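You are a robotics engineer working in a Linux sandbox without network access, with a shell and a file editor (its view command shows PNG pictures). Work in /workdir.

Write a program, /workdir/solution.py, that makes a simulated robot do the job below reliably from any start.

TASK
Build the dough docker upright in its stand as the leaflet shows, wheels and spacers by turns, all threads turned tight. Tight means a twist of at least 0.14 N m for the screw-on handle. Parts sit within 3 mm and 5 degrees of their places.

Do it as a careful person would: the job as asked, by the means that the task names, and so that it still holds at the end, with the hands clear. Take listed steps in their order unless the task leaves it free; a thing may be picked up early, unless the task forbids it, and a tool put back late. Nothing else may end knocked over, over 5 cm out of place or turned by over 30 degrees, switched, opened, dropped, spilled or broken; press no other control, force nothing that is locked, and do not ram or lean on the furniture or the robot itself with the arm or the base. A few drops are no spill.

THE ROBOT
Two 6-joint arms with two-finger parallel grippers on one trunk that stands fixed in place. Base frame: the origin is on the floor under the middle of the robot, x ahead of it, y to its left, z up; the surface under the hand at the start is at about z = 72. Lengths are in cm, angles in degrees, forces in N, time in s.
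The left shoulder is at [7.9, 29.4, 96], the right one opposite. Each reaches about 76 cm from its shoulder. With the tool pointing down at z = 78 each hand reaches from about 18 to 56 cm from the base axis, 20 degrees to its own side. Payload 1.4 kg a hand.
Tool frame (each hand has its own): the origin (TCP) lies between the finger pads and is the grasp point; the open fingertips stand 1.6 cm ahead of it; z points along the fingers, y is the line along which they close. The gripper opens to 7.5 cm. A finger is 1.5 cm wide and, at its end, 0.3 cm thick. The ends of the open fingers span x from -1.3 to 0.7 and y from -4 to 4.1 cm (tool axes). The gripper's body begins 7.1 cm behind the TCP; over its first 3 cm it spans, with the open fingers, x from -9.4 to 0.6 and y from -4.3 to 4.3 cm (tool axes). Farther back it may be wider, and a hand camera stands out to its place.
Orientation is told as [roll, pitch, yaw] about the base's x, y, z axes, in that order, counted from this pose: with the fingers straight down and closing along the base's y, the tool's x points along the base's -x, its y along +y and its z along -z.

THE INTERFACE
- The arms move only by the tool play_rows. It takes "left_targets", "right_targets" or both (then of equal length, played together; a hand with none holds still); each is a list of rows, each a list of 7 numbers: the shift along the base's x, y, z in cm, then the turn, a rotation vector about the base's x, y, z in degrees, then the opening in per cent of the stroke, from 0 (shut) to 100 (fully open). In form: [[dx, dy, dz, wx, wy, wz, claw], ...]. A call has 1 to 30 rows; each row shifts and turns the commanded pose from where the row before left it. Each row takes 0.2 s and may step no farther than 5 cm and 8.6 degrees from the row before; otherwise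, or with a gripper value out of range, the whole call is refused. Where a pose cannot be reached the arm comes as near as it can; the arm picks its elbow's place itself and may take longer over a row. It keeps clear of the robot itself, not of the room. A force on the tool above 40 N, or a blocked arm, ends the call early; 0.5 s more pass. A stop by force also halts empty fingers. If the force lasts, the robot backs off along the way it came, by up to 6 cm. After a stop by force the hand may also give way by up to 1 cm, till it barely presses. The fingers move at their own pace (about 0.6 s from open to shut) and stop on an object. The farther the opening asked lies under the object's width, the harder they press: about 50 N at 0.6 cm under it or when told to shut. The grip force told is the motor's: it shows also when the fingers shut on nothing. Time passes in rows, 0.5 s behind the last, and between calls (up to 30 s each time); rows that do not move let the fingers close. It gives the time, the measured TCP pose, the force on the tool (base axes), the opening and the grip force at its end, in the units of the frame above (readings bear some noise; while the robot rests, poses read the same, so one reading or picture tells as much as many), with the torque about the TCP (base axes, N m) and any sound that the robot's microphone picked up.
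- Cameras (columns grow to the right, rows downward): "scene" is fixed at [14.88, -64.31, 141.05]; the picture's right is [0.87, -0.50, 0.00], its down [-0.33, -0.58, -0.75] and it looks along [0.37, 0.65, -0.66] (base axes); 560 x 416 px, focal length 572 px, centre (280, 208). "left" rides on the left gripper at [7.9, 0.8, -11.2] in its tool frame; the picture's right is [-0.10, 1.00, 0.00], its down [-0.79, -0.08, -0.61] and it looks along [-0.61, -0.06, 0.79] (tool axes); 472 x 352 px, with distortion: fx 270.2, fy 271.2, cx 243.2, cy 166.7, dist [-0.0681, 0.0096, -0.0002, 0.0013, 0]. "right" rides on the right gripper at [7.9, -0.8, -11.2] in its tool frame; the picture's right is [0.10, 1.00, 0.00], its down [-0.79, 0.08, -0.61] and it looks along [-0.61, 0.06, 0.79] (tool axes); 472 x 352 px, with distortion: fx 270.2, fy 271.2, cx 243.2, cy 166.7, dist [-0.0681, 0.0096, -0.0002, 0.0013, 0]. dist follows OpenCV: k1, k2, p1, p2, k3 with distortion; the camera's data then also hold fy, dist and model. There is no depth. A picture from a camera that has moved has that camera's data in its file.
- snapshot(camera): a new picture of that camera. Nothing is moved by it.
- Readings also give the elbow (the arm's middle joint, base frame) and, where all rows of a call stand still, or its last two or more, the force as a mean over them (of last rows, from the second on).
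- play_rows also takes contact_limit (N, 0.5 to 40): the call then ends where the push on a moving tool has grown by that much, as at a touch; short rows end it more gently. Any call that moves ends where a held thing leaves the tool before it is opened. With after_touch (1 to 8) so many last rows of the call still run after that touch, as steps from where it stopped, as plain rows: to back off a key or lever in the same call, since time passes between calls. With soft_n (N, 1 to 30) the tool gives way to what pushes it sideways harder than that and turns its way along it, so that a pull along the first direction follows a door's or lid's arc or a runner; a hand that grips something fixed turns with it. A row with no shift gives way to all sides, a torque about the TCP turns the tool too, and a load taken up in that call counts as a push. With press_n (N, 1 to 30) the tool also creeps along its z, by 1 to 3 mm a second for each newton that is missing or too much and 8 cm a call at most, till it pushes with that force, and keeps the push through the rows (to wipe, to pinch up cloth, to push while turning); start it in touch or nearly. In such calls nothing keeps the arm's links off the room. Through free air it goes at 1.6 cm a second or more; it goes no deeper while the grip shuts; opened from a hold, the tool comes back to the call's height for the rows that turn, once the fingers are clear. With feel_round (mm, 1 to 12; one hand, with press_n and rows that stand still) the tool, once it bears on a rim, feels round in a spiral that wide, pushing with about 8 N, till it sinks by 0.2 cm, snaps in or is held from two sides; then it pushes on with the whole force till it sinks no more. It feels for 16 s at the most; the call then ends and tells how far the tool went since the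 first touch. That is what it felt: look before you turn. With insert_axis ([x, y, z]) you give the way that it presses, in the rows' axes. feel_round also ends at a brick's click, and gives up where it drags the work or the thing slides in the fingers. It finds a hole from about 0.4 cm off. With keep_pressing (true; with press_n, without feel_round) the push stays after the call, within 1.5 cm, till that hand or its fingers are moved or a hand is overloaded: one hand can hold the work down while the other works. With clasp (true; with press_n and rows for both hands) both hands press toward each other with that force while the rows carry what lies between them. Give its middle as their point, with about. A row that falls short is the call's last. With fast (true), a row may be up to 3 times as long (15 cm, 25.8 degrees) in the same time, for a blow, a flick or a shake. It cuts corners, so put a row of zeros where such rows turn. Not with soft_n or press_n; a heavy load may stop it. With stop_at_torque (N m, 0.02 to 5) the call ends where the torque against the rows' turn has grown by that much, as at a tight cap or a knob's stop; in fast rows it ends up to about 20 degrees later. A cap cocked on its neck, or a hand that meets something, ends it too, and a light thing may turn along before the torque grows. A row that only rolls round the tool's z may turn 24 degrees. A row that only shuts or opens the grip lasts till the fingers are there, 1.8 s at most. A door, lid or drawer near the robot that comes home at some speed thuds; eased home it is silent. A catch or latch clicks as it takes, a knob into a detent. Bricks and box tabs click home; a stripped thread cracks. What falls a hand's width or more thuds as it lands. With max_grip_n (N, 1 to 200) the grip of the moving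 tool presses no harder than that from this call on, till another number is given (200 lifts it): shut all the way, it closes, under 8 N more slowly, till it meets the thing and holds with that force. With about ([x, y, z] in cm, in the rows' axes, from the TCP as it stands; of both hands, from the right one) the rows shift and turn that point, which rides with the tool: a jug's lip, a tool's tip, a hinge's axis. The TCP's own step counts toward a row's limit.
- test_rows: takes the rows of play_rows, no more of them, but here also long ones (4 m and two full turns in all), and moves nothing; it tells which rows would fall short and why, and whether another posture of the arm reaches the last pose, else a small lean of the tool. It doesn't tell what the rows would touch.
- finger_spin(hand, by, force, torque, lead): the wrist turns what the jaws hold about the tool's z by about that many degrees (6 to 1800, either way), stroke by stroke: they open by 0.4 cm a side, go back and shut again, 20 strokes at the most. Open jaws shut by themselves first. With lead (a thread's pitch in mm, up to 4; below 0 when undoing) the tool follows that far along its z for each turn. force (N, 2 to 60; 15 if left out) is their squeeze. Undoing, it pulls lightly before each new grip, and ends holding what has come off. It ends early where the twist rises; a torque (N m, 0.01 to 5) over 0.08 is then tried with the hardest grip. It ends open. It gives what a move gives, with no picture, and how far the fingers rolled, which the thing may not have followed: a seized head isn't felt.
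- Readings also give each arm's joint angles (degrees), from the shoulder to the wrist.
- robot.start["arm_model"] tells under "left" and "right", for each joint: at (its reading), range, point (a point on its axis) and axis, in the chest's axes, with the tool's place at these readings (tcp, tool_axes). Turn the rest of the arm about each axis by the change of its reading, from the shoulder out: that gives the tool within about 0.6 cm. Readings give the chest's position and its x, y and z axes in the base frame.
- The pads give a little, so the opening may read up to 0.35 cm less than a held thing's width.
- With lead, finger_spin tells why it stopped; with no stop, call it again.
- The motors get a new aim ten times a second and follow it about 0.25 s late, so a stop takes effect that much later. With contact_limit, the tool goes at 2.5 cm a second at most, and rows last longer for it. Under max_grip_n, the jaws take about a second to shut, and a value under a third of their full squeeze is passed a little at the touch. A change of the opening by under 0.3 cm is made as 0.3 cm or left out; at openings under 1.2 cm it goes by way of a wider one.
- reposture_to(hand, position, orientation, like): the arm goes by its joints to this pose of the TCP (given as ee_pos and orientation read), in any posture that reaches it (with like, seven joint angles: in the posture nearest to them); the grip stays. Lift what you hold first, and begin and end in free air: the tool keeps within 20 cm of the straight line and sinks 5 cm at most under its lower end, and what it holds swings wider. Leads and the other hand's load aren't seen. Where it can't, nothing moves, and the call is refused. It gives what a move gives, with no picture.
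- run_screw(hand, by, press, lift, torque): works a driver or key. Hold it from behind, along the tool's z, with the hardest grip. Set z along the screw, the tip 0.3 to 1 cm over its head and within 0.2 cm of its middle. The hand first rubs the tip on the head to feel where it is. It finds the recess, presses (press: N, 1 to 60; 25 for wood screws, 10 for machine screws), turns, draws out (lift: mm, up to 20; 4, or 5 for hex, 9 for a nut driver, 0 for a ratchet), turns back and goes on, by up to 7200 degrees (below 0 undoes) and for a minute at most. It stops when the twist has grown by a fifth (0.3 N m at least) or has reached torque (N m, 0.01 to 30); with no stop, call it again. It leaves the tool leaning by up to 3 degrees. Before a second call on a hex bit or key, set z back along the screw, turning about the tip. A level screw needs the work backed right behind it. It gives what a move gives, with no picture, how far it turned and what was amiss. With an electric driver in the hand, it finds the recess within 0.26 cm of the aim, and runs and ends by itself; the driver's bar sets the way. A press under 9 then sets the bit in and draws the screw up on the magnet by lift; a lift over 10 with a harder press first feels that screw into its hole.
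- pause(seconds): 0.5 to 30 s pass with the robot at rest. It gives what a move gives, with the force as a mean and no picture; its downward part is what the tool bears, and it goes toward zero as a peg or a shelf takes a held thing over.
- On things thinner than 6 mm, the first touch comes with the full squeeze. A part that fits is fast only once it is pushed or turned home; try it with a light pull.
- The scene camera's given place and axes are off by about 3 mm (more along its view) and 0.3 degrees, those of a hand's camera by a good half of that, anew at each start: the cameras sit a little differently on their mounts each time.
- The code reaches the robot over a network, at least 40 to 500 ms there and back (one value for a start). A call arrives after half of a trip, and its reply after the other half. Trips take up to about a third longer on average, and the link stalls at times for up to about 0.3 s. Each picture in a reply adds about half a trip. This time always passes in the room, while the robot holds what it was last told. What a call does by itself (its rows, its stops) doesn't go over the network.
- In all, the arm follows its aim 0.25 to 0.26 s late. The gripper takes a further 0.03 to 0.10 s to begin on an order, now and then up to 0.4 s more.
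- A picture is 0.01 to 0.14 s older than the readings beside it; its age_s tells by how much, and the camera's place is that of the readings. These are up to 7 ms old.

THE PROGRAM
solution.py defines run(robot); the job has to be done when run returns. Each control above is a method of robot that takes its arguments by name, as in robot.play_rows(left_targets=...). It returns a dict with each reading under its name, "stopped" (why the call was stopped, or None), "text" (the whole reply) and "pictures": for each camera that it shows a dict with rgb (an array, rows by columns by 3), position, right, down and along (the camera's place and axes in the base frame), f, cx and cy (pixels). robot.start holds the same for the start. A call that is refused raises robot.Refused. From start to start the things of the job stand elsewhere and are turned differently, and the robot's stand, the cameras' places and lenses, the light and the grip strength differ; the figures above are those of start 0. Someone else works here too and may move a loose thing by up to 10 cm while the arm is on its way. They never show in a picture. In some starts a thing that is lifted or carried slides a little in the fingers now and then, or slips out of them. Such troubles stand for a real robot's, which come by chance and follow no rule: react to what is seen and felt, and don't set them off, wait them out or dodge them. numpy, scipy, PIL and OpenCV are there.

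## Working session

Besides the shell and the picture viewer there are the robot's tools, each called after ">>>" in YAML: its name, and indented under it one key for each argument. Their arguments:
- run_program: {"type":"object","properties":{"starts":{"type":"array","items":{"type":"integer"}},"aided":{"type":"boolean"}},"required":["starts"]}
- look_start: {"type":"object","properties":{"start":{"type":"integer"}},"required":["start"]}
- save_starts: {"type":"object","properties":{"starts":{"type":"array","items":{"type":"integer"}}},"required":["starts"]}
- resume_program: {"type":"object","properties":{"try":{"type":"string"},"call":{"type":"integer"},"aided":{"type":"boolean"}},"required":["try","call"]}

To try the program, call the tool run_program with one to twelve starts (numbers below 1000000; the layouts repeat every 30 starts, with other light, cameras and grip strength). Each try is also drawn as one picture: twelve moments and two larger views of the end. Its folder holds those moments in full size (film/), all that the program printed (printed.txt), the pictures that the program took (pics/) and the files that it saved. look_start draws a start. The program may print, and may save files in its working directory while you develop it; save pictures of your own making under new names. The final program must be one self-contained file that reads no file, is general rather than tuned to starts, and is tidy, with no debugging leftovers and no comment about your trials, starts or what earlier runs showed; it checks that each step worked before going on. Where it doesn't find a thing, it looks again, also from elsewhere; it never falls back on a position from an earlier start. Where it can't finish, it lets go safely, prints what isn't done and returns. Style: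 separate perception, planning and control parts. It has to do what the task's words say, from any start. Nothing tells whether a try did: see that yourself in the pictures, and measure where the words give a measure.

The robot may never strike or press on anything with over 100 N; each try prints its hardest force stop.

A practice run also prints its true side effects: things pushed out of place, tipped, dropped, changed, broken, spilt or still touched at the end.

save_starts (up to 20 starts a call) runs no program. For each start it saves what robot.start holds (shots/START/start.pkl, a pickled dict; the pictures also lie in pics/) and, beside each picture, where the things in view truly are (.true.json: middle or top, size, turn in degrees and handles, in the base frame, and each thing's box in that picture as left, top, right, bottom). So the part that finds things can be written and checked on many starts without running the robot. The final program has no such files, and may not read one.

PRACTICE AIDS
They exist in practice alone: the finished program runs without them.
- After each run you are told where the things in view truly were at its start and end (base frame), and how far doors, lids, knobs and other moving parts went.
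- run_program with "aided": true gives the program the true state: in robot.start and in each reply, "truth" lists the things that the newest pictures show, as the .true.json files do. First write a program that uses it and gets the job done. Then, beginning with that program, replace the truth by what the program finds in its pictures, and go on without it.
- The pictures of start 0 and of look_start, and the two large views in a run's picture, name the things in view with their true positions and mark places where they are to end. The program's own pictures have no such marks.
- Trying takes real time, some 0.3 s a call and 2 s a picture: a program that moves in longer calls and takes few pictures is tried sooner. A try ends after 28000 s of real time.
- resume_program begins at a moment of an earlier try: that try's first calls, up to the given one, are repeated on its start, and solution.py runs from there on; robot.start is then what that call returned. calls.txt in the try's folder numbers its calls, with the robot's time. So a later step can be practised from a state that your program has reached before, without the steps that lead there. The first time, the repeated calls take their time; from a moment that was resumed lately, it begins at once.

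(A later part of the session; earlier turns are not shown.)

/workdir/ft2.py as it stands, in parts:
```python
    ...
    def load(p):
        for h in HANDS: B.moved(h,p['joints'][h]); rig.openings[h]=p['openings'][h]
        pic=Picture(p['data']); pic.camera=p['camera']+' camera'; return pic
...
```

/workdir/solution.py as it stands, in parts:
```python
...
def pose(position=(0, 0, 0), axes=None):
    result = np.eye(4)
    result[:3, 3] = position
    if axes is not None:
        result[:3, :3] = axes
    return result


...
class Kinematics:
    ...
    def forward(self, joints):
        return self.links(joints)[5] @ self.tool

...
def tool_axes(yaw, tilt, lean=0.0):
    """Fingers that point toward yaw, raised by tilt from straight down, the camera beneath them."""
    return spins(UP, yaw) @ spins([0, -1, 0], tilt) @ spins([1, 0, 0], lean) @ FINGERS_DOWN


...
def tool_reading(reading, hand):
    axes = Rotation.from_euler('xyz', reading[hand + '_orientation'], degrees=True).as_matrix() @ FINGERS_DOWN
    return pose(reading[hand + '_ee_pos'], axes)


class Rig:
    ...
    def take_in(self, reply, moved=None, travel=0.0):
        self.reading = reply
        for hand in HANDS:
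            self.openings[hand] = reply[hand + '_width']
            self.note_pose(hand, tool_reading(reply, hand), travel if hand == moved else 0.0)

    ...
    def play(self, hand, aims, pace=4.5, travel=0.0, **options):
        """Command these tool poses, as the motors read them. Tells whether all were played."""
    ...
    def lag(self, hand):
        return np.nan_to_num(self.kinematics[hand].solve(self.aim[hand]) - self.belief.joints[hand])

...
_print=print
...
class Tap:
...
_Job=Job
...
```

```bash
cd /workdir && cat > sg.py <<'E'
import sys,glob,pickle,re,numpy as np
np.set_printoptions(precision=2,suppress=True,linewidth=220)
for d in sorted(glob.glob('runs/'+sys.argv[1])):
    print(d)
    for f in sorted(glob.glob(d+'/state_*.pkl'),key=lambda f:int(re.findall(r'\d+',f)[-1]))[::3]+[sorted(glob.glob(d+'/state_*.pkl'),key=lambda f:int(re.findall(r'\d+',f)[-1]))[-1]]:
        s=pickle.load(open(f,'rb')); r=s['rig']
        print('%4d'%s['calls'],'L',r['sag']['left'],r['bands']['left'],'R',r['sag']['right'],r['bands']['right'])
E
python3 sg.py '027_*'; sed -n 636,640p runs/027_start96/calls.txt | cut -c1-400; cat src/b_kinematics.py
```

```text
runs/027_start104
  28 L [-0.08  0.08 -0.3   0.13  0.01 -0.  ] [0.34 1.04 0.47 0.66 0.29 0.34] R [ 0.02 -0.2  -0.    0.06 -0.09  0.03] [0.38 1.   0.52 0.62 0.45 0.39]
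 140 L [-0.15  0.08 -0.08 -0.05 -0.09 -0.1 ] [0.37 0.97 0.56 0.72 0.35 0.34] R [ 0.06 -0.21  0.22 -0.05  0.04  0.1 ] [0.42 0.97 0.56 0.66 0.52 0.49]
 249 L [ 0.19 -0.06 -0.47  0.3   0.03  0.06] [0.3  0.97 0.6  0.91 0.4  0.4 ] R [ 0.1  -0.02 -0.02 -0.14  0.04  0.08] [0.35 0.93 0.55 0.67 0.43 0.4 ]
 404 L [ 0.19  0.21 -0.26  0.08  0.13  0.27] [0.33 0.86 0.47 0.79 0.28 0.35] R [-0.19 -0.18 -0.03 -0.09 -0.02 -0.05] [0.35 0.97 0.4  0.63 0.5  0.35]
 462 L [ 0.03 -0.01 -0.47  0.4  -0.06  0.08] [0.37 0.98 0.37 0.68 0.33 0.4 ] R [-0.04  0.09 -0.31  0.15  0.12  0.16] [0.36 1.01 0.57 0.7  0.47 0.36]
runs/027_start105
  28 L [-0.   -0.18  0.02 -0.17 -0.09  0.  ] [0.34 1.15 0.61 0.5  0.49 0.3 ] R [-0.06  0.09 -0.26  0.21 -0.01 -0.15] [0.32 0.97 0.59 0.49 0.44 0.38]
 186 L [ 0.04  0.21 -0.22 -0.16 -0.11 -0.09] [0.29 1.09 0.65 0.68 0.32 0.28] R [-0.05  0.04 -0.32  0.08  0.09  0.08] [0.3  0.95 0.61 0.64 0.41 0.43]
 313 L [ 0.02 -0.06  0.16 -0.24 -0.06 -0.08] [0.28 1.07 0.56 0.6  0.28 0.24] R [-0.08  0.09 -0.21 -0.08 -0.15 -0.02] [0.25 0.93 0.62 0.67 0.35 0.39]
 480 L [ 0.22  0.3  -0.19 -0.05  0.25  0.11] [0.27 1.09 0.53 0.62 0.29 0.29] R [ 0.05  0.18 -0.19 -0.07 -0.05  0.13] [0.24 1.02 0.68 0.63 0.38 0.37]
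 547 L [ 0.35  0.14 -0.32  0.11  0.1  -0.03] [0.18 1.12 0.47 0.53 0.36 0.32] R [-0.08  0.27 -0.26 -0.27 -0.05  0.08] [0.15 0.99 0.66 0.68 0.38 0.38]
runs/027_start111
  30 L [ 0.04  0.01 -0.24  0.06 -0.06  0.01] [0.25 1.06 0.51 0.6  0.46 0.33] R [-0.09 -0.15 -0.11  0.14  0.06 -0.09] [0.34 0.99 0.48 0.62 0.45 0.36]
 194 L [ 0.3  -0.05  0.23 -0.31  0.28  0.24] [0.31 0.98 0.51 0.68 0.43 0.39] R [-0.1  -0.24  0.27 -0.05  0.07 -0.08] [0.35 0.96 0.65 0.7  0.42 0.29]
 299 L [-0.12  0.1  -0.02 -0.26  0.05  0.  ] [0.27 1.   0.43 0.8  0.34 0.41] R [ 0.01 -0.23  0.39 -0.33  0.17  0.08] [0.41 0.97 0.59 0.73 0.37 0.27]
 487 L [-0.1   0.06  0.12 -0.13  0.06 -0.08] [0.3  1.01 0.55 0.7  0.33 0.44] R [-0.12 -0.15  0.13 -0.05  0.02 -0.03] [0.34 1.02 0.39 0.79 0.42 0.26]
 543 L [-0.18 -0.1   0.29 -0.19  0.   -0.06] [0.31 1.14 0.46 0.53 0.36 0.42] R [-0.27 -0.17  0.16  0.02 -0.03 -0.1 ] [0.38 1.02 0.47 0.71 0.42 0.32]
runs/027_start117
  28 L [-0.11  0.03 -0.28  0.19 -0.06 -0.01] [0.24 0.99 0.45 0.58 0.48 0.35] R [-0.04 -0.14 -0.09  0.15  0.04  0.23] [0.22 0.97 0.49 0.62 0.46 0.31]
 163 L [-0.19  0.37 -0.7   0.36 -0.17 -0.1 ] [0.17 1.04 0.49 0.64 0.5  0.41] R [-0.03 -0.02 -0.13  0.07 -0.04  0.11] [0.2  0.93 0.51 0.69 0.39 0.25]
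 319 L [-0.09  0.14 -1.09  0.56 -0.09  0.01] [0.18 0.89 0.57 0.52 0.46 0.52] R [ 0.16  0.05  0.1  -0.28  0.08  0.19] [0.21 0.83 0.51 0.75 0.37 0.4 ]
 439 L [-0.21  0.35 -0.67  0.37 -0.08 -0.27] [0.19 0.77 0.59 0.63 0.45 0.47] R [ 0.22 -0.03 -0.11 -0.15  0.07  0.49] [0.19 0.9  0.45 0.68 0.49 0.4 ]
 506 L [-0.17  0.05 -0.64  0.42 -0.33 -0.12] [0.19 0.83 0.49 0.74 0.39 0.48] R [ 0.04  0.25 -0.25  0.06 -0.06  0.22] [0.15 0.94 0.51 0.71 0.57 0.52]
runs/027_start93
  28 L [-0.04 -0.02 -0.17  0.08 -0.04 -0.09] [0.34 0.96 0.47 0.46 0.48 0.34] R [-0.12 -0.06 -0.16  0.15 -0.11 -0.39] [0.33 1.07 0.44 0.37 0.47 0.4 ]
 189 L [-0.1   0.24 -0.31  0.04 -0.09  0.03] [0.26 0.96 0.67 0.61 0.36 0.27] R [-0.11 -0.37  0.26 -0.09  0.02 -0.  ] [0.33 1.01 0.54 0.51 0.57 0.47]
 355 L [-0.03 -0.13  0.01 -0.06 -0.21  0.03] [0.33 0.99 0.44 0.54 0.35 0.37] R [ 0.01  0.03 -0.47  0.34  0.03  0.06] [0.31 0.94 0.59 0.68 0.47 0.46]
 529 L [-0.06  0.02 -0.02  0.02  0.17  0.07] [0.31 0.9  0.45 0.56 0.3  0.33] R [-0.08  0.07 -0.54  0.72 -0.82  0.25] [0.28 1.04 0.5  0.4  0.57 0.43]
 571 L [-0.13 -0.18 -0.11  0.09  0.06  0.06] [0.37 0.87 0.41 0.52 0.33 0.44] R [-0.24  0.23 -0.45  0.67 -0.73 -0.13] [0.33 1.   0.49 0.42 0.52 0.32]
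runs/027_start96
  28 L [-0.23 -0.3  -0.15 -2.03 -2.13 -0.82] [0.16 1.09 0.35 0.58 0.8  0.24] R [ 0.06 -0.37  0.17 -0.09  0.11  0.03] [0.27 1.06 0.56 0.48 0.45 0.23]
 164 L [-0.46  0.36  0.34 -2.65 -3.39 -0.26] [0.15 1.04 0.6  0.86 0.72 0.17] R [ 0.01 -0.16 -0.13  0.13  0.22  0.  ] [0.3  1.13 0.58 0.66 0.52 0.37]
 352 L [-0.74  0.85 -1.14 -2.12 -3.09 -1.05] [0.33 1.5  1.31 1.04 0.65 0.55] R [ 0.29 -0.21  0.06  0.27  0.21  0.31] [0.35 1.1  0.49 0.48 0.5  0.2 ]
 529 L [ 0.02 -0.42  0.06 -2.53 -3.18  0.56] [0.15 1.13 0.63 0.87 0.61 0.36] R [ 0.28 -0.1  -0.37  0.42  0.18  0.55] [0.16 1.15 0.53 0.62 0.51 0.35]
 599 L [-0.55  0.38 -0.3  -2.36 -3.08 -0.37] [0.15 1.22 0.78 0.74 0.53 0.19] R [ 0.48  0.1  -0.42  0.65  0.35  0.69] [0.21 1.   0.52 0.56 0.55 0.39]
runs/027_start98
  28 L [ 0.05 -0.18  0.03  0.05 -0.05 -0.06] [0.3  1.11 0.51 0.44 0.46 0.33] R [-0.09 -0.3  -0.03 -0.04 -0.29 -0.21] [0.31 0.94 0.56 0.44 0.4  0.31]
 173 L [ 0.13  0.08  0.02 -0.15  0.13  0.03] [0.31 1.09 0.47 0.55 0.32 0.29] R [-0.01 -0.03 -0.13  0.04 -0.02 -0.02] [0.25 0.93 0.64 0.58 0.46 0.31]
 293 L [ 0.33 -0.05  0.07 -0.29 -0.03  0.12] [0.39 1.08 0.47 0.58 0.4  0.21] R [ 0.11 -0.05  0.08 -0.21  0.08  0.1 ] [0.23 0.86 0.55 0.56 0.38 0.3 ]
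 450 L [ 0.4   0.08  0.1  -0.28  0.22  0.28] [0.29 0.99 0.56 0.63 0.35 0.15] R [ 0.04 -0.26  0.29 -0.28 -0.06  0.02] [0.3  1.12 0.41 0.51 0.3  0.34]
 485 L [ 0.31 -0.    0.06 -0.42  0.14  0.3 ] [0.29 1.01 0.53 0.61 0.41 0.18] R [ 0.15 -0.16  0.25 -0.33  0.1   0.09] [0.32 1.07 0.46 0.53 0.22 0.33]
runs/027_start99
  28 L [ 0.17 -0.15 -0.16  0.11 -0.17  0.03] [0.29 1.06 0.57 0.58 0.47 0.38] R [-0.17 -0.51  0.11  0.28 -0.17 -0.03] [0.26 0.96 0.45 0.59 0.43 0.28]
 166 L [-0.29 -0.08  0.11 -0.25 -0.2  -0.25] [0.19 1.2  0.55 0.69 0.65 0.36] R [ 0.06 -0.07 -0.2  -0.29 -0.08 -0.01] [0.25 0.79 0.54 0.66 0.39 0.26]
 324 L [-0.2   0.31 -0.44 -0.01 -0.21 -0.22] [0.19 1.07 0.61 0.71 0.58 0.44] R [-0.23 -0.22 -0.02 -0.07 -0.01 -0.18] [0.27 0.75 0.64 0.72 0.43 0.37]
 440 L [-0.4   0.07 -0.1   0.04 -0.2  -0.53] [0.17 0.9  0.5  0.67 0.6  0.45] R [ 0.09 -0.3  -0.05 -0.    0.09  0.05] [0.35 1.03 0.68 0.68 0.39 0.49]
 481 L [-0.21 -0.38  0.32 -0.3   0.03 -0.51] [0.24 1.02 0.48 0.63 0.6  0.48] R [ 0.03  0.04 -0.28  0.16  0.12 -0.07] [0.35 0.99 0.62 0.61 0.4  0.45]
636 1057.7 s play_rows
637 1058.9 s play_rows
638 1060.0 s play_rows
639 1061.2 s play_rows
640 1061.6 s snapshot


# ======================================================================================
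# The robot's build: joints and gripper.
# ======================================================================================

HANDS = ('left', 'right')
JOINTS = [0, 1, 3, 4, 5, 6]
STROKE = 7.5


def other(hand):
    return HANDS[hand == 'left']


def side_of(hand):
    return 1 if hand == 'left' else -1


class Kinematics:
    """One arm: a turn about the vertical, three parallel pitch joints, a wrist yaw and a roll."""

    def __init__(self, model, chest):
        self.at, self.range = (np.array(model[key], float)[JOINTS] for key in ('at', 'range'))
        self.points = np.array(model['point'], float)[JOINTS] + chest
        self.axes = unit(np.array(model['axis'], float)[JOINTS])
        self.tool = pose(np.add(model['tcp'], chest), square_up(np.transpose(model['tool_axes'])))
        self.wrist = self.points[4] + self.axes[4] * (self.axes[4] @ (self.points[5] - self.points[4]))

    def links(self, joints):
        """How each of the six links is moved from the model's posture, for arrays of joint angles."""
        turns = np.asarray(joints, float) - self.at
        moves, total = [], np.eye(4)
        for k in range(6):
            step = np.zeros(turns.shape[:-1] + (4, 4))
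            step[..., :3, :3] = spins(self.axes[k], turns[..., k])
            step[..., :3, 3] = self.points[k] - step[..., :3, :3] @ self.points[k]
            step[..., 3, 3] = 1
            total = total @ step
            moves.append(total)
        return moves

    def forward(self, joints):
        return self.links(joints)[5] @ self.tool

    def screws(self, joints):
        """The nudge of the tool, in base axes about the base's origin, for one degree of each joint."""
        links = self.links(joints)
        axes = np.array([link[:3, :3] @ axis for link, axis in zip(links, self.axes)])
        points = np.array([carry(link, point) for link, point in zip(links, self.points)])
        return np.vstack([np.radians(np.cross(points, axes)).T, axes.T])

    def skeleton(self, joints):
        """The places of shoulder, elbow, wrist pitch joint, wrist centre and wrist yaw motor."""
        links = self.links(joints)
        marks = zip((1, 2, 3, 3, 3), (*self.points[1:4], self.wrist, self.points[4]))
        return np.stack([links[k][..., :3, :3] @ point + links[k][..., :3, 3] for k, point in marks], axis=-2)

    def solve(self, tools):
        """The joint angles for tool poses; NaN where the arm is too short or too long."""
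        moves = np.asarray(tools) @ inverse(self.tool)
        upright, pitch, _, _, yaw, roll = self.axes
        base, shoulder, elbow, hinge = self.points[:4]

        def turned(rotations, vectors):
            return (rotations @ vectors[..., None])[..., 0]

        wrist = moves[..., :3, :3] @ self.wrist + moves[..., :3, 3] - base
        outward = np.cross(pitch, UP)
        first = wrap(angle_about(upright, outward, wrist) + self.at[0]) - self.at[0]
        undo = spins(upright, -first)
        rest = undo @ moves[..., :3, :3]
        pointing = rest @ roll
        sense = np.sign(np.cross(yaw, pitch) @ roll)
        fifth = sense * (np.degrees(np.arccos(np.clip(pointing @ pitch, -1, 1))) - angle_between(roll, pitch))
        total = angle_about(pitch, spins(yaw, fifth) @ roll, pointing)
        rolled = np.swapaxes(spins(pitch, total) @ spins(yaw, fifth), -1, -2) @ rest
        sixth = angle_about(roll, yaw, rolled @ yaw)
        target = turned(undo, wrist) + base - spins(pitch, total) @ (self.wrist - hinge) - shoulder
        upper, fore = elbow - shoulder, hinge - elbow
        cosine = ((target ** 2).sum(-1) - upper @ upper - fore @ fore) / (2 * np.sqrt(upper @ upper * (fore @ fore)))
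        bend = np.degrees(np.arccos(np.where(np.abs(cosine) <= 1, cosine, np.nan)))
        third = bend - angle_about(pitch, upper, fore)
        second = angle_about(pitch, upper + spins(pitch, third) @ fore, target)
        return wrap(self.at + np.stack([first, second, third, total - second - third, fifth, sixth], axis=-1))

    def slack(self, joints):
        """How many degrees lie between each posture and the nearest joint limit; -99 if there is none."""
        room = np.minimum(joints - self.range[:, 0], self.range[:, 1] - joints) - [0, 0, 12, 0, 8, 0]
        return np.nan_to_num(room.min(-1), nan=-99.0)
```

```bash
cd /workdir && grep -h TEXT runs/027_start96/log.txt | head -3; grep -h "TEXT" runs/0*/log.txt | grep -v torque | cut -c12-260 | sed 's/[0-9]\+\(\.[0-9]\+\)\?/N/g' | sort | uniq -c | sort -rn | head -30; head -12 runs/027_start96/log.txt | cut -c1-200; cat runs/027_start96/printed.txt | head -20
```

```text
   1    1.6 SAY TEXT left hand out of reach, approached as far as the arm can: row 4 (row 4: joint 4 at its end (1 is at the shoulder); short by 0.6 cm and 0.0 degrees)
 693 1189.3 TEXT stopped in row 14 (left hand): the torque grew by the amount asked; the commanded pose is now the measured one
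 695 1192.5 TEXT stopped in row 3 (left hand): the torque grew by the amount asked; the commanded pose is now the measured one
     58  SAY TEXT left hand out of reach, approached as far as the arm can: row N (row N: the arm would meet the robot's body; short by N cm and N degrees)
     19  SAY TEXT right hand out of reach, approached as far as the arm can: row N (row N: the arm would meet the robot's body; short by N cm and N degrees)
      7  SAY TEXT right hand out of reach, approached as far as the arm can: row N (row N: the arm would meet the other arm; short by N cm and N degrees)
      1  SAY TEXT stopped in row N (right hand): the held thing left the tool; the commanded pose is now the measured one
      1  SAY TEXT right hand out of reach, approached as far as the arm can: row N (row N: joint N at its end (N is at the shoulder); short by N cm and N degrees)
      1  SAY TEXT left hand out of reach, approached as far as the arm can: row N (row N: joint N at its end (N is at the shoulder); short by N cm and N degrees)
      1  SAY TEXT heard: thud
   0    0.0 SURVEY
   1    1.6 SAY TEXT left hand out of reach, approached as far as the arm can: row 4 (row 4: joint 4 at its end (1 is at the shoulder); short by 0.6 cm and 0.0 degrees)
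   1    1.6   go straight left [27.97 -2.81 99.77] miss [ 0.77 -0.83 -0.73] F [-4.4  4.5 -3.5] Tz 0.02 w 7.52
   2    2.9   go straight right [ 29.68 -34.36 100.4 ] miss [-0.09  0.02 -0.1 ] F [-2.1  0.2 -2.6] Tz -0.05 w 7.52
   3    6.9   go visit left [ 29.14  33.83 100.68] miss [-0.86  0.83 -0.32] F [2.7 0.  1.4] Tz 0.0 w 7.52
   4    8.3   go visit right [ 29.91 -32.95 100.96] miss [-0.09  0.05 -0.04] F [ 0.4 -0.3  0.9] Tz 0.03 w 7.52
   5   11.8   go visit right [ 26.07 -13.8  100.55] miss [0.07 0.2  0.05] F [-3.3 -3.1 -2.2] Tz 0.05 w 7.52
   6   11.8    see right right ok 0.85 len 227 share 1.00 surp 2 [ 0.24  0.01 -0.24  0.11  0.05 -0.02]
   6   11.8    find stand [ 32.4 -10.   73.2] 0.79 ok
   6   11.8    find board [30.5 16.5 73. ] 0.78 NO
   6   11.8    find wheel [24.45  9.5  74.5 ] 0.71 ok
   6   11.8    find wheel [27.3 18.8 74.5] 0.75 ok
[1] TEXT left hand out of reach, approached as far as the arm can: row 4 (row 4: joint 4 at its end (1 is at the shoulder); short by 0.6 cm and 0.0 degrees)
[178] the fingers did not get hold of the wheel.
[426] no hand can get at the wheel.
[739] the handle does not run down its thread.
[869] END t 1679.9 cpu 136
```

```bash
cd /workdir && for d in runs/02[457]_*; do echo $d; grep -B5 -A3 RESISTS $d/log.txt | grep -E 'TEXT|swing_to|resists' | sed 's/: the torque.*//' | cut -c1-130; done 2>/dev/null | head -190
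```

```text
runs/024_start35
 761 1204.2   go swing_to right [35.42  4.68 96.65] miss [ 0.09  0.02 -0.05] F [-2.  -5.6  2. ] Tz 0.06 w 2.31
 763 1209.2   go swing_to right [36.67  3.83 96.74] miss [0.01 0.06 0.01] F [-3.8 -1.   1.1] Tz -0.08 w 5.53
 765 1215.3 TEXT stopped in row 14 (right hand)
 766 1216.9   go swing_to right [35.63  4.56 96.65] miss [ 0.3  -0.11 -0.02] F [0.  1.8 0.6] Tz -0.14 w 2.31
 767 1225.0   go resists right [35.59  4.82 96.59] miss [ 0.02  0.04 -0.06] F [ 0.8 -5.1  2.4] Tz 0.52 w 2.31
 768 1225.9   go swing_to right [35.31  4.65 96.72] miss [-0.01 -0.02  0.05] F [ 4.3  2.3 -5.5] Tz -0.09 w 2.31
 770 1231.0   go swing_to right [36.44  3.72 96.54] miss [-0.21 -0.05 -0.15] F [-2.9 -0.4  1.9] Tz -0.06 w 5.53
 772 1234.1 TEXT stopped in row 3 (right hand)
 773 1235.8   go swing_to right [36.25  3.67 96.5 ] miss [ 0.92 -0.99 -0.14] F [-1.9 -1.8 -0.1] Tz -0.04 w 2.34
 774 1238.9 TEXT stopped in row 10 (right hand)
 775 1240.5   go resists right [36.21  3.59 96.52] miss [ 0.2  -0.08  0.01] F [ 2.   0.7 -0.8] Tz 0.52 w 2.34
runs/024_start36
1396 1837.3   go swing_to left [31.91 -9.89 96.41] miss [ 0.   -0.05 -0.05] F [-3.3  1.1  1.8] Tz 0.28 w 2.32
1398 1842.3   go swing_to left [ 31.22 -10.51  96.6 ] miss [-0.02 -0.03  0.12] F [-1.3  5.2  1.5] Tz -0.09 w 5.52
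1400 1845.0 TEXT stopped in row 3 (left hand)
1401 1846.6   go swing_to left [31.32 -9.99 96.55] miss [-0.59 -0.15  0.13] F [-1.4  1.7 -0.3] Tz 0.03 w 2.34
1402 1848.5 TEXT stopped in row 6 (left hand)
1403 1850.1   go resists left [ 31.23 -10.    96.56] miss [-0.12 -0.15  0.01] F [ 0.  -2.3  0.5] Tz 0.58 w 2.34
runs/024_start37
 614 1181.8   go swing_to right [37.26  0.15 96.3 ] miss [-0.01  0.19 -0.16] F [-0.7 -2.7  1.1] Tz 0.04 w 2.32
 616 1187.2   go swing_to right [38.2  -0.79 96.45] miss [-0.02  0.05 -0.04] F [-4.5 -0.9  1.1] Tz -0.04 w 5.52
 618 1194.7 TEXT stopped in row 15 (right hand)
 619 1196.5   go swing_to right [37.46  0.03 96.42] miss [ 0.2   0.07 -0.  ] F [0.8 0.4 0.8] Tz -0.01 w 2.32
 620 1204.0 TEXT stopped in row 21 (right hand)
 621 1205.8   go resists right [37.69  0.23 96.42] miss [0.24 0.02 0.  ] F [ 1.3 -2.   0.1] Tz 0.52 w 2.33
runs/024_start43
 722 1047.0   go swing_to right [33.8  -1.99 97.34] miss [0.08 0.06 0.22] F [ 2.1 -5.8  0.1] Tz 0.28 w 2.32
 724 1051.9   go swing_to right [35.09 -3.13 97.17] miss [0.02 0.11 0.05] F [-3.8 -0.7 -1.3] Tz -0.01 w 5.52
 726 1054.6 TEXT stopped in row 3 (right hand)
 727 1056.1   go swing_to right [34.77 -3.14 97.13] miss [ 1.04 -1.08  0.05] F [-2.1 -0.2  0.3] Tz 0.05 w 2.32
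 728 1059.0 TEXT stopped in row 9 (right hand)
 729 1060.5   go resists right [34.54 -3.25 97.11] miss [ 0.03 -0.13 -0.02] F [ 1.6 -0.7 -1.7] Tz 0.54 w 2.32
runs/025_start63
 701  966.0   go swing_to right [36.54 -1.13 96.2 ] miss [-0.29  0.1  -0.01] F [ 0.4 -4.4 -0.4] Tz 0.33 w 2.33
 703  970.5   go swing_to right [37.74 -2.23 96.17] miss [ 0.05 -0.   -0.05] F [-3.8 -0.4  1.6] Tz -0.09 w 5.52
 705  972.7 TEXT stopped in row 3 (right hand)
 706  974.1   go swing_to right [37.28 -2.13 95.96] miss [ 0.44 -0.9  -0.22] F [-0.7 -0.9  0. ] Tz 0.01 w 2.33
 707  977.8 TEXT stopped in row 12 (right hand)
 708  979.2   go resists right [36.92 -2.14 95.99] miss [-0.17 -0.06  0.03] F [ 1.7 -1.9 -0.5] Tz 0.62 w 2.33
runs/025_start64
 737 1179.1   go swing_to right [ 41.1  -11.22  97.08] miss [0.07 0.12 0.1 ] F [-2.6 -3.4  0.5] Tz 0.3 w 2.32
 739 1184.2   go swing_to right [ 41.56 -12.59  97.04] miss [-0.04 -0.    0.05] F [-3.4  1.  -0.3] Tz -0.05 w 5.52
 741 1187.1 TEXT stopped in row 3 (right hand)
 742 1188.7   go swing_to right [ 41.17 -12.4   96.99] miss [ 0.14 -1.06  0.03] F [-2.2 -1.4  0.4] Tz 0.01 w 2.32
 743 1193.3 TEXT stopped in row 14 (right hand)
 744 1194.9   go resists right [ 40.8  -12.32  96.98] miss [-0.2  -0.02 -0.01] F [ 1.2 -1.1  1.6] Tz 0.43 w 2.35
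runs/025_start68
 651 1136.0   go swing_to right [28.83  1.26 97.1 ] miss [-0.04  0.16  0.16] F [ 0.2 -3.7 -0.6] Tz 0.26 w 2.33
 653 1141.0   go swing_to right [30.    0.32 96.95] miss [ 0.02 -0.01  0.01] F [-3.5  0.5  0. ] Tz -0.02 w 5.53
 655 1143.3 TEXT stopped in row 3 (right hand)
 656 1144.9   go swing_to right [29.85  0.43 96.98] miss [ 0.98 -0.66  0.07] F [-2.4 -0.1  0.1] Tz 0.02 w 2.35
 657 1148.2 TEXT stopped in row 7 (right hand)
 658 1149.8   go resists right [29.66  0.57 97.  ] miss [0.01 0.13 0.02] F [ 0.6 -0.2  0. ] Tz 0.21 w 2.35
runs/025_start70
 721 1070.4   go swing_to right [37.46 -5.27 97.44] miss [0.06 0.3  0.13] F [ 0.4 -4.2  0.1] Tz 0.25 w 2.32
 723 1075.0   go swing_to right [38.1  -6.47 97.48] miss [-0.01  0.09  0.15] F [-5.6  0.9 -0.8] Tz -0.04 w 5.51
 725 1077.5 TEXT stopped in row 3 (right hand)
 726 1078.9   go swing_to right [37.92 -6.42 97.52] miss [ 0.51 -0.85  0.24] F [-0.7 -0.2  1. ] Tz 0.01 w 2.35
 727 1082.0 TEXT stopped in row 11 (right hand)
 728 1083.4   go resists right [37.73 -6.49 97.54] miss [-0.02 -0.13  0.02] F [ 2.6 -0.1  0.5] Tz 0.46 w 2.35
runs/025_start75
runs/025_start80
 751 1068.6   go swing_to right [47.96 -5.06 97.04] miss [-0.01  0.13 -0.04] F [-1.3 -2.2  0.7] Tz 0.03 w 2.31
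 753 1073.2   go swing_to right [48.39 -5.82 97.03] miss [-0.07  0.01 -0.05] F [-3.4  0.2  1.4] Tz -0.04 w 5.52
 755 1079.7 TEXT stopped in row 15 (right hand)
 756 1081.2   go swing_to right [48.   -5.03 97.1 ] miss [0.02 0.16 0.06] F [0.  1.2 0.2] Tz -0.05 w 2.34
 757 1087.8   go resists right [47.85 -4.91 97.03] miss [-0.16  0.   -0.07] F [-1.7 -2.9  3. ] Tz 0.28 w 2.34
 758 1088.6   go swing_to right [47.78 -5.32 97.13] miss [-0.2  -0.13  0.09] F [ 2.5  3.8 -1.8] Tz -0.07 w 2.34
 760 1093.2   go swing_to right [47.98 -5.95 96.72] miss [-0.48 -0.12 -0.34] F [-3.9 -0.1  0.5] Tz -0.08 w 5.52
 762 1095.5 TEXT stopped in row 3 (right hand)
 763 1096.9   go swing_to right [48.08 -5.96 96.77] miss [ 0.11 -0.77 -0.24] F [-1.8 -0.3  1. ] Tz -0.01 w 2.34
 764 1102.0 TEXT stopped in row 14 (right hand)
 765 1103.4   go resists right [47.82 -6.1  96.74] miss [-0.15 -0.16 -0.03] F [ 1.2 -0.3 -1.2] Tz 0.6 w 2.34
runs/025_start84
 564 1074.5   go swing_to right [38.9  -5.18 98.54] miss [0.11 0.32 0.1 ] F [-1.6 -4.8  0.8] Tz 0.12 w 2.34
 566 1079.8   go swing_to right [39.28 -6.28 98.55] miss [-0.1   0.12  0.1 ] F [-3.1  1.3 -1.2] Tz -0.09 w 5.53
 568 1087.4 TEXT stopped in row 15 (right hand)
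 569 1089.1   go swing_to right [38.91 -5.15 98.69] miss [0.12 0.35 0.28] F [0.8 1.6 0.2] Tz -0.13 w 2.34
 570 1094.6 TEXT stopped in row 13 (right hand)
 571 1096.2   go resists right [39.01 -5.04 98.73] miss [ 0.06 -0.05  0.04] F [-0.6 -0.3  0.4] Tz 0.44 w 2.34
runs/025_start87
 638 1019.1   go swing_to right [34.34 -7.89 97.13] miss [ 0.09 -0.09  0.18] F [ 1.2 -5.5 -0.1] Tz 0.22 w 2.31
 640 1023.9   go swing_to right [35.2  -9.08 97.03] miss [ 0.05 -0.12  0.06] F [-3.3  0.6 -0.6] Tz 0.01 w 5.51
 642 1026.4 TEXT stopped in row 3 (right hand)
 643 1027.9   go swing_to right [34.88 -8.95 97.07] miss [ 0.63 -1.16  0.14] F [-0.5 -0.4  0.3] Tz 0.01 w 2.34
 644 1031.3 TEXT stopped in row 10 (right hand)
 645 1032.8   go resists right [34.61 -8.9  97.11] miss [-0.06 -0.02  0.04] F [ 1.9 -2.9 -0.1] Tz 0.64 w 2.34
runs/027_start104
 602  954.5   go swing_to right [35.66 -5.16 97.15] miss [-0.08  0.09  0.12] F [-0.5 -5.2  0.4] Tz 0.31 w 2.32
 604  959.2   go swing_to right [36.45 -6.4  97.03] miss [ 0.   -0.09 -0.  ] F [-3.2  0.4 -0.6] Tz -0.04 w 5.52
 606  961.6 TEXT stopped in row 3 (right hand)
 607  963.1   go swing_to right [36.13 -6.22 97.08] miss [ 0.38 -0.97  0.08] F [-1.1 -0.2 -0.1] Tz 0.0 w 2.34
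 608  967.1 TEXT stopped in row 13 (right hand)
 609  968.6   go resists right [35.79 -6.12 97.1 ] miss [-0.16  0.03  0.01] F [ 1.6 -1.9 -0.1] Tz 0.4 w 2.32
runs/027_start105
 758 1214.0   go swing_to right [33.11 -5.18 97.22] miss [ 0.11 -0.03  0.05] F [ 1.2 -3.1 -1.3] Tz 0.25 w 2.32
 760 1219.1   go swing_to right [33.66 -5.98 97.12] miss [-0.05 -0.   -0.07] F [-3.1  1.1 -1.1] Tz -0.06 w 5.52
 762 1221.8 TEXT stopped in row 3 (right hand)
 763 1223.5   go swing_to right [33.28 -6.05 97.06] miss [ 0.28 -0.9  -0.07] F [-2.2 -0.9 -1.4] Tz 0.0 w 2.32
 764 1226.8 TEXT stopped in row 11 (right hand)
 765 1228.4   go resists right [33.16 -6.01 97.06] miss [ 0.03 -0.   -0.01] F [ 1.3 -1.2  0. ] Tz 0.36 w 2.32
runs/027_start111
 679  923.6   go swing_to right [34.08 11.79 96.64] miss [-0.04  0.11  0.04] F [-0.4 -3.   0.2] Tz 0.28 w 2.33
 681  928.1   go swing_to right [35.04 11.22 96.75] miss [ 0.04 -0.01  0.14] F [-1.1 -1.3  0.4] Tz -0.06 w 5.54
 683  930.1 TEXT stopped in row 3 (right hand)
 684  931.5   go swing_to right [34.63 11.23 96.56] miss [ 0.51 -0.45 -0.01] F [-0.8 -0.3 -0.9] Tz 0.02 w 2.34
 685  935.6 TEXT stopped in row 11 (right hand)
 686  936.9   go resists right [34.43 11.09 96.57] miss [-0.05 -0.12  0.02] F [ 1.9  0.9 -1.3] Tz 0.54 w 2.34
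runs/027_start117
 666 1016.7   go swing_to right [34.52 -8.13 97.25] miss [ 0.21 -0.09  0.15] F [ 0.2 -5.2  0.9] Tz 0.25 w 2.32
 668 1021.5   go swing_to right [35.16 -9.02 97.12] miss [ 0.06  0.07 -0.01] F [-3.5  0.2 -0.4] Tz -0.09 w 5.52
 670 1024.0 TEXT stopped in row 3 (right hand)
 671 1025.5   go swing_to right [34.87 -8.9  97.21] miss [ 0.56 -0.86  0.13] F [-0.6 -0.8 -0.4] Tz 0.01 w 2.32
 672 1027.9 TEXT stopped in row 8 (right hand)
 673 1029.4   go resists right [34.77 -8.9  97.22] miss [ 0.08 -0.06  0.01] F [ 0.6 -1.3  0.2] Tz 0.31 w 2.32
runs/027_start93
 706  883.7   go swing_to right [36.86 -0.85 96.96] miss [ 0.08  0.03 -0.02] F [ 1.1 -4.   0.5] Tz 0.31 w 2.32
 708  888.2   go swing_to right [37.67 -1.75 96.99] miss [ 0.    0.1  -0.01] F [-2.5 -0.3  0.7] Tz -0.01 w 5.52
 710  890.4 TEXT stopped in row 3 (right hand)
 711  891.7   go swing_to right [37.43 -1.59 96.95] miss [ 0.66 -0.7   0.  ] F [-2.2 -1.4 -0.2] Tz 0.02 w 2.32
 712  895.6 TEXT stopped in row 12 (right hand)
 713  897.0   go resists right [37.27 -1.59 96.97] miss [ 0.03 -0.05  0.03] F [ 1.9 -1.3 -1.1] Tz 0.64 w 2.32
runs/027_start96
 689 1177.5   go swing_to left [31.06 -8.96 96.42] miss [-0.86  0.73 -0.63] F [-0.6 -4.2  2.3] Tz -0.01 w 2.32
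 691 1183.0   go swing_to left [30.88 -9.98 96.44] miss [-0.14  0.29 -0.66] F [-1.6  3.4  1.3] Tz -0.02 w 5.52
 693 1189.3 TEXT stopped in row 14 (left hand)
 694 1191.1   go swing_to left [30.91 -9.26 96.65] miss [-1.01  0.43 -0.36] F [ 1.5 -2.7 -0.3] Tz 0.0 w 2.32
 695 1192.5 TEXT stopped in row 3 (left hand)
 696 1194.3   go resists left [30.92 -9.34 96.62] miss [-0.14 -0.05 -0.04] F [ 1.2 -1.2  0.1] Tz -0.02 w 2.32
 848 1622.2   go swing_to left [31.64 -9.6  97.32] miss [ 0.13  0.04 -0.04] F [-3.6  1.8  1.1] Tz 0.26 w 2.32
 850 1627.6   go swing_to left [ 30.64 -10.26  97.32] miss [-0.06  0.05 -0.07] F [0.  3.7 1.5] Tz -0.04 w 5.52
 852 1630.7 TEXT stopped in row 3 (left hand)
 853 1632.4   go swing_to left [30.66 -9.88 97.39] miss [-0.84 -0.24  0.07] F [-0.6  2.1 -0.3] Tz 0.02 w 2.32
 854 1640.6   go resists left [30.87 -9.29 97.51] miss [0.16 0.43 0.12] F [-3.9 -5.1 -1.8] Tz 1.07 w 2.36
 855 1646.3 TEXT stopped in row 13 (left hand)
 856 1648.1   go swing_to left [36.92 -8.42 97.22] miss [ 5.42  1.22 -0.1 ] F [-0.7  0.3  0.5] Tz 0.26 w 2.36
 857 1649.8 TEXT stopped in row 4 (left hand)
 858 1651.6   go resists left [37.23 -8.26 97.22] miss [ 0.15  0.13 -0.  ] F [-1.7  1.3  0.2] Tz 0.46 w 2.36
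runs/027_start98
 628 1064.2   go swing_to right [36.67  1.79 96.85] miss [-0.05 -0.07  0.12] F [-0.2 -3.1  0.4] Tz 0.04 w 2.31
 630 1069.5   go swing_to right [37.62  1.24 96.73] miss [-0.06  0.01 -0.01] F [-5.3 -1.3  1.3] Tz -0.07 w 5.51
 632 1076.8 TEXT stopped in row 15 (right hand)
 633 1078.5   go swing_to right [36.91  1.58 96.72] miss [ 0.19 -0.28  0.02] F [ 0.6  1.4 -1.3] Tz -0.12 w 2.31
 634 1085.7 TEXT stopped in row 22 (right hand)
 635 1087.3   go resists right [36.87  1.83 96.72] miss [-0.    0.08  0.01] F [ 0.9 -1.   1.2] Tz 0.38 w 2.31
runs/027_start99
 667  902.6   go swing_to right [38.12  5.43 96.46] miss [-0.13 -0.28 -0.07] F [-0.7 -3.6  0.7] Tz 0.05 w 2.34
 669  907.4   go swing_to right [39.08  5.08 96.63] miss [-0.14 -0.04  0.09] F [-4.7 -1.5 -0.1] Tz -0.06 w 5.52
 671  913.3 TEXT stopped in row 15 (right hand)
 672  914.7   go swing_to right [38.28  5.45 96.58] miss [ 0.03 -0.27  0.09] F [-0.5  0.6  0.6] Tz -0.02 w 2.34
 673  922.3 TEXT stopped in row 21 (right hand)
 674  923.7   go resists right [38.2   5.64 96.58] miss [-0.03  0.03  0.  ] F [0.9 0.4 0.4] Tz 0.28 w 2.34
```

```bash
cd /workdir && cat mk.sh build.py ed.py; cat > x3.py <<'E'
def run(robot):
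    global print
    robot=Tap(robot); job=_Job(robot); rig=job.rig; h='right'
    def lagtest(tag):
        j0=rig.belief.joints[h].copy(); out=[]
        K=rig.kinematics[h]; base=np.array([10,25,95,55,90,10.])
        for s in (0,1,-1,1,-1):
            rig.play(h,[K.forward(base+s*5)]); 
            if s: out.append(rig.lag(h))
        _print(tag,'sag',np.mean(out,0),'band',(out[0]+out[2]-out[1]-out[3])/4)
    def sync():
        r=rig.reading; t0=r['time_s']
        try:
            q=robot.reposture_to(hand=h,position=r[h+'_ee_pos'],orientation=r[h+'_orientation'],like=r[h+'_joint angles'])
        except robot.Refused as e:
            _print('refused',e); return
        _print('sync',q['time_s']-t0,np.subtract(q[h+'_ee_pos'],r[h+'_ee_pos']),np.subtract(q[h+'_orientation'],r[h+'_orientation']),q[h+'_width'],q['stopped'],q['text'][:200].split('\n')[0])
        rig.aim[h]=tool_reading(r,h); rig.take_in(q)
    _print(rig.kinematics[h].range.T)
    lagtest('fresh')
    sync(); lagtest('synced')
    for k in range(2):
        rig.play(h,[pose([30,-15,98],tool_axes(0,0))])
        rig.play(h,[pose([12,-15,98],tool_axes(0,-20)) if k else pose([28,-15,118],tool_axes(0,0))])
        _print(rig.stopped, rig.reading[h+'_ee_pos'],rig.reading[h+'_joint angles'])
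        a=rig.aim[h].copy()
        lagtest('after stop')
        sync(); lagtest('synced')
        rig.play(h,[pose([30,-15,98],tool_axes(0,0))])
        rig.play(h,[pose([12,-15,98],tool_axes(0,-20)) if k else pose([28,-15,118],tool_axes(0,0))])
        sync(); lagtest('synced at the stop')
E
./mk.sh "" x3.py; tail -5 solution.py
```

```text
#!/bin/sh
# usage: mk.sh [state.pkl] [extra.py] -> solution.py = sources + devkit
cd /workdir; (cat src/*.py devkit.py
if [ -n "$1" ]; then python3 -c "import base64,zlib,sys;print('STATE=pickle.loads(zlib.decompress(base64.b64decode(%r)))'%base64.b64encode(zlib.compress(open('$1','rb').read())))"; else echo STATE=None; fi
if [ -n "$2" ]; then cat $2; fi) > solution.py; python3 -c "import ast;ast.parse(open('solution.py').read())"
import glob
def source(): return ''.join(open(f).read() for f in sorted(glob.glob('/workdir/src/*.py')))
if __name__=='__main__':
    open('/workdir/solution.py','w').write(source()); open('/workdir/lib.py','w').write(source())
def sub(f,a,b):
    import glob
    f=glob.glob('/workdir/src/'+f+'*')[0]; s=open(f).read(); assert s.count(a)==1,(f,a,s.count(a)); open(f,'w').write(s.replace(a,b))
def cut(f,a,b,new):
    """replace from the start of a up to the start of b"""
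    import glob
    f=glob.glob('/workdir/src/'+f+'*')[0]; s=open(f).read(); assert s.count(a)==1,(f,a,s.count(a)); i=s.index(a); j=s.index(b,i+1) if b else len(s); open(f,'w').write(s[:i]+new+s[j:])
        lagtest('after stop')
        sync(); lagtest('synced')
        rig.play(h,[pose([30,-15,98],tool_axes(0,0))])
        rig.play(h,[pose([12,-15,98],tool_axes(0,-20)) if k else pose([28,-15,118],tool_axes(0,0))])
        sync(); lagtest('synced at the stop')
```

>>> run_program:
  starts: [0]
  aided: true

```text
start 0: the program ran to its end; ended at 73 s after 53 calls; force stops 0; side effects: none; picture: runs/028_start0/film.png
truly, at the start (base frame, cm): docker stand middle [43.4, 7.6, 74.6], turned -30.0 degrees; docker spindle middle [40.6, -26.4, 83.9], turned -88.0 degrees; spiked wheel middle [32.1, 27.2, 73.9], turned -109.0 degrees; red spacer middle [51.2, -29.5, 73.5], turned -88.0 degrees; spiked wheel middle [34.3, 38.2, 73.9], turned -27.0 degrees; red spacer middle [27.0, -9.5, 73.5], turned 71.0 degrees; spiked wheel middle [54.8, 47.5, 73.9], turned -63.0 degrees; red spacer middle [26.1, -16.3, 73.5], turned -21.0 degrees; spiked wheel middle [45.8, 43.8, 73.9], turned -158.0 degrees; red spacer middle [46.9, -25.3, 73.5], turned -43.0 degrees; spiked wheel middle [48.8, 34.5, 73.9], turned 156.0 degrees; screw-on handle middle [45.7, -20.2, 74.2], turned 102.0 degrees; docker parts board middle [38.3, -19.5, 73.7], turned -88.0 degrees; spiked wheel board middle [43.2, 39.1, 72.5], turned -91.0 degrees; docker leaflet middle [69.8, -14.8, 85.3], turned -90.0 degrees
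truly, at the end (base frame, cm): docker stand middle [43.4, 7.6, 74.6], turned -30.0 degrees; docker spindle middle [38.6, -28.8, 83.9], turned -92.0 degrees; spiked wheel middle [32.1, 27.2, 73.9], turned -109.0 degrees; red spacer middle [49.1, -32.2, 73.5], turned -92.0 degrees; spiked wheel middle [34.3, 38.2, 73.9], turned -27.0 degrees; red spacer middle [26.3, -10.5, 73.5], turned 67.0 degrees; spiked wheel middle [54.8, 47.5, 73.9], turned -63.0 degrees; red spacer middle [25.0, -17.3, 73.5], turned -26.0 degrees; spiked wheel middle [45.8, 43.8, 73.9], turned -158.0 degrees; red spacer middle [45.1, -27.7, 73.5], turned -47.0 degrees; spiked wheel middle [48.8, 34.5, 73.9], turned 156.0 degrees; screw-on handle middle [44.2, -22.6, 74.2], turned 97.0 degrees; docker parts board middle [36.7, -21.4, 73.7], turned -92.0 degrees; docker leaflet middle [69.8, -14.8, 85.3], turned -90.0 degrees; spiked wheel board middle [43.2, 39.1, 72.5], turned -91.0 degrees
[[-148.  -88.    2.  -88.    2. -118.]
 [ 173.  118.  175.   88.  178.  118.]]
fresh sag [ 0.05  0.84  0.1  -0.26 -0.45  0.02] band [ 0.4   1.51  1.    0.28 -0.35  0.72]
sync 0.8999999999999995 [-0.02 -0.05 -0.06] [-0.2  0.1  0. ] 7.5 None time_s: 7.6
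synced sag [ 0.02 -0.07 -0.22  0.27  0.02  0.06] band [0.25 0.9  0.4  0.79 0.54 0.3 ]
[13] TEXT right hand out of reach, approached as far as the arm can: row 2 (row 2: joint 4 at its end (1 is at the shoulder); short by 3.0 cm and 0.0 degrees)
out of reach [29.52, -15.04, 102.48] [27.9, 11.2, 0.0, 82.1, 87.3, 89.4, 27.6]
after stop sag [-0.1   1.17 -0.6   0.18 -0.22 -0.29] band [0.22 1.04 0.41 0.44 0.47 0.34]
sync 0.9000000000000021 [ 0.08 -0.01  0.02] [-0.1 -0.2 -0.1] 7.5 None time_s: 25.1
synced sag [ 0.11  0.02 -0.19  0.19 -0.02  0.04] band [0.2  0.74 0.58 0.51 0.49 0.33]
[26] TEXT right hand out of reach, approached as far as the arm can: row 2 (row 2: joint 4 at its end (1 is at the shoulder); short by 3.1 cm and 0.0 degrees)
sync 0.8999999999999986 [ 0.01  0.04 -0.03] [ 0.2  0.  -0.1] 7.5 None time_s: 35.3
synced at the stop sag [-0.04 -0.16 -0.02  0.1  -0.13  0.06] band [0.29 1.01 0.54 0.6  0.62 0.45]
 [12.48, -14.88, 97.88] [43.2, -6.6, 0.0, 117.1, 84.0, 77.0, 41.4]
after stop sag [-0.06 -0.13 -0.15  0.09 -0.04 -0.03] band [0.26 0.83 0.6  0.51 0.53 0.4 ]
sync 0.8999999999999986 [-0.02  0.04 -0.02] [-0.1  0.   0.1] 7.5 None time_s: 54.3
synced sag [-0.    0.07 -0.09 -0.11  0.    0.05] band [0.29 0.79 0.62 0.52 0.62 0.45]
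sync 0.9000000000000057 [ 0.05 -0.03 -0.02] [-0.1 -0.1  0.1] 7.5 None time_s: 65.0
synced at the stop sag [-0.05 -0.24  0.26 -0.23 -0.03 -0.04] band [0.39 0.99 0.16 0.75 0.7  0.4 ]
```

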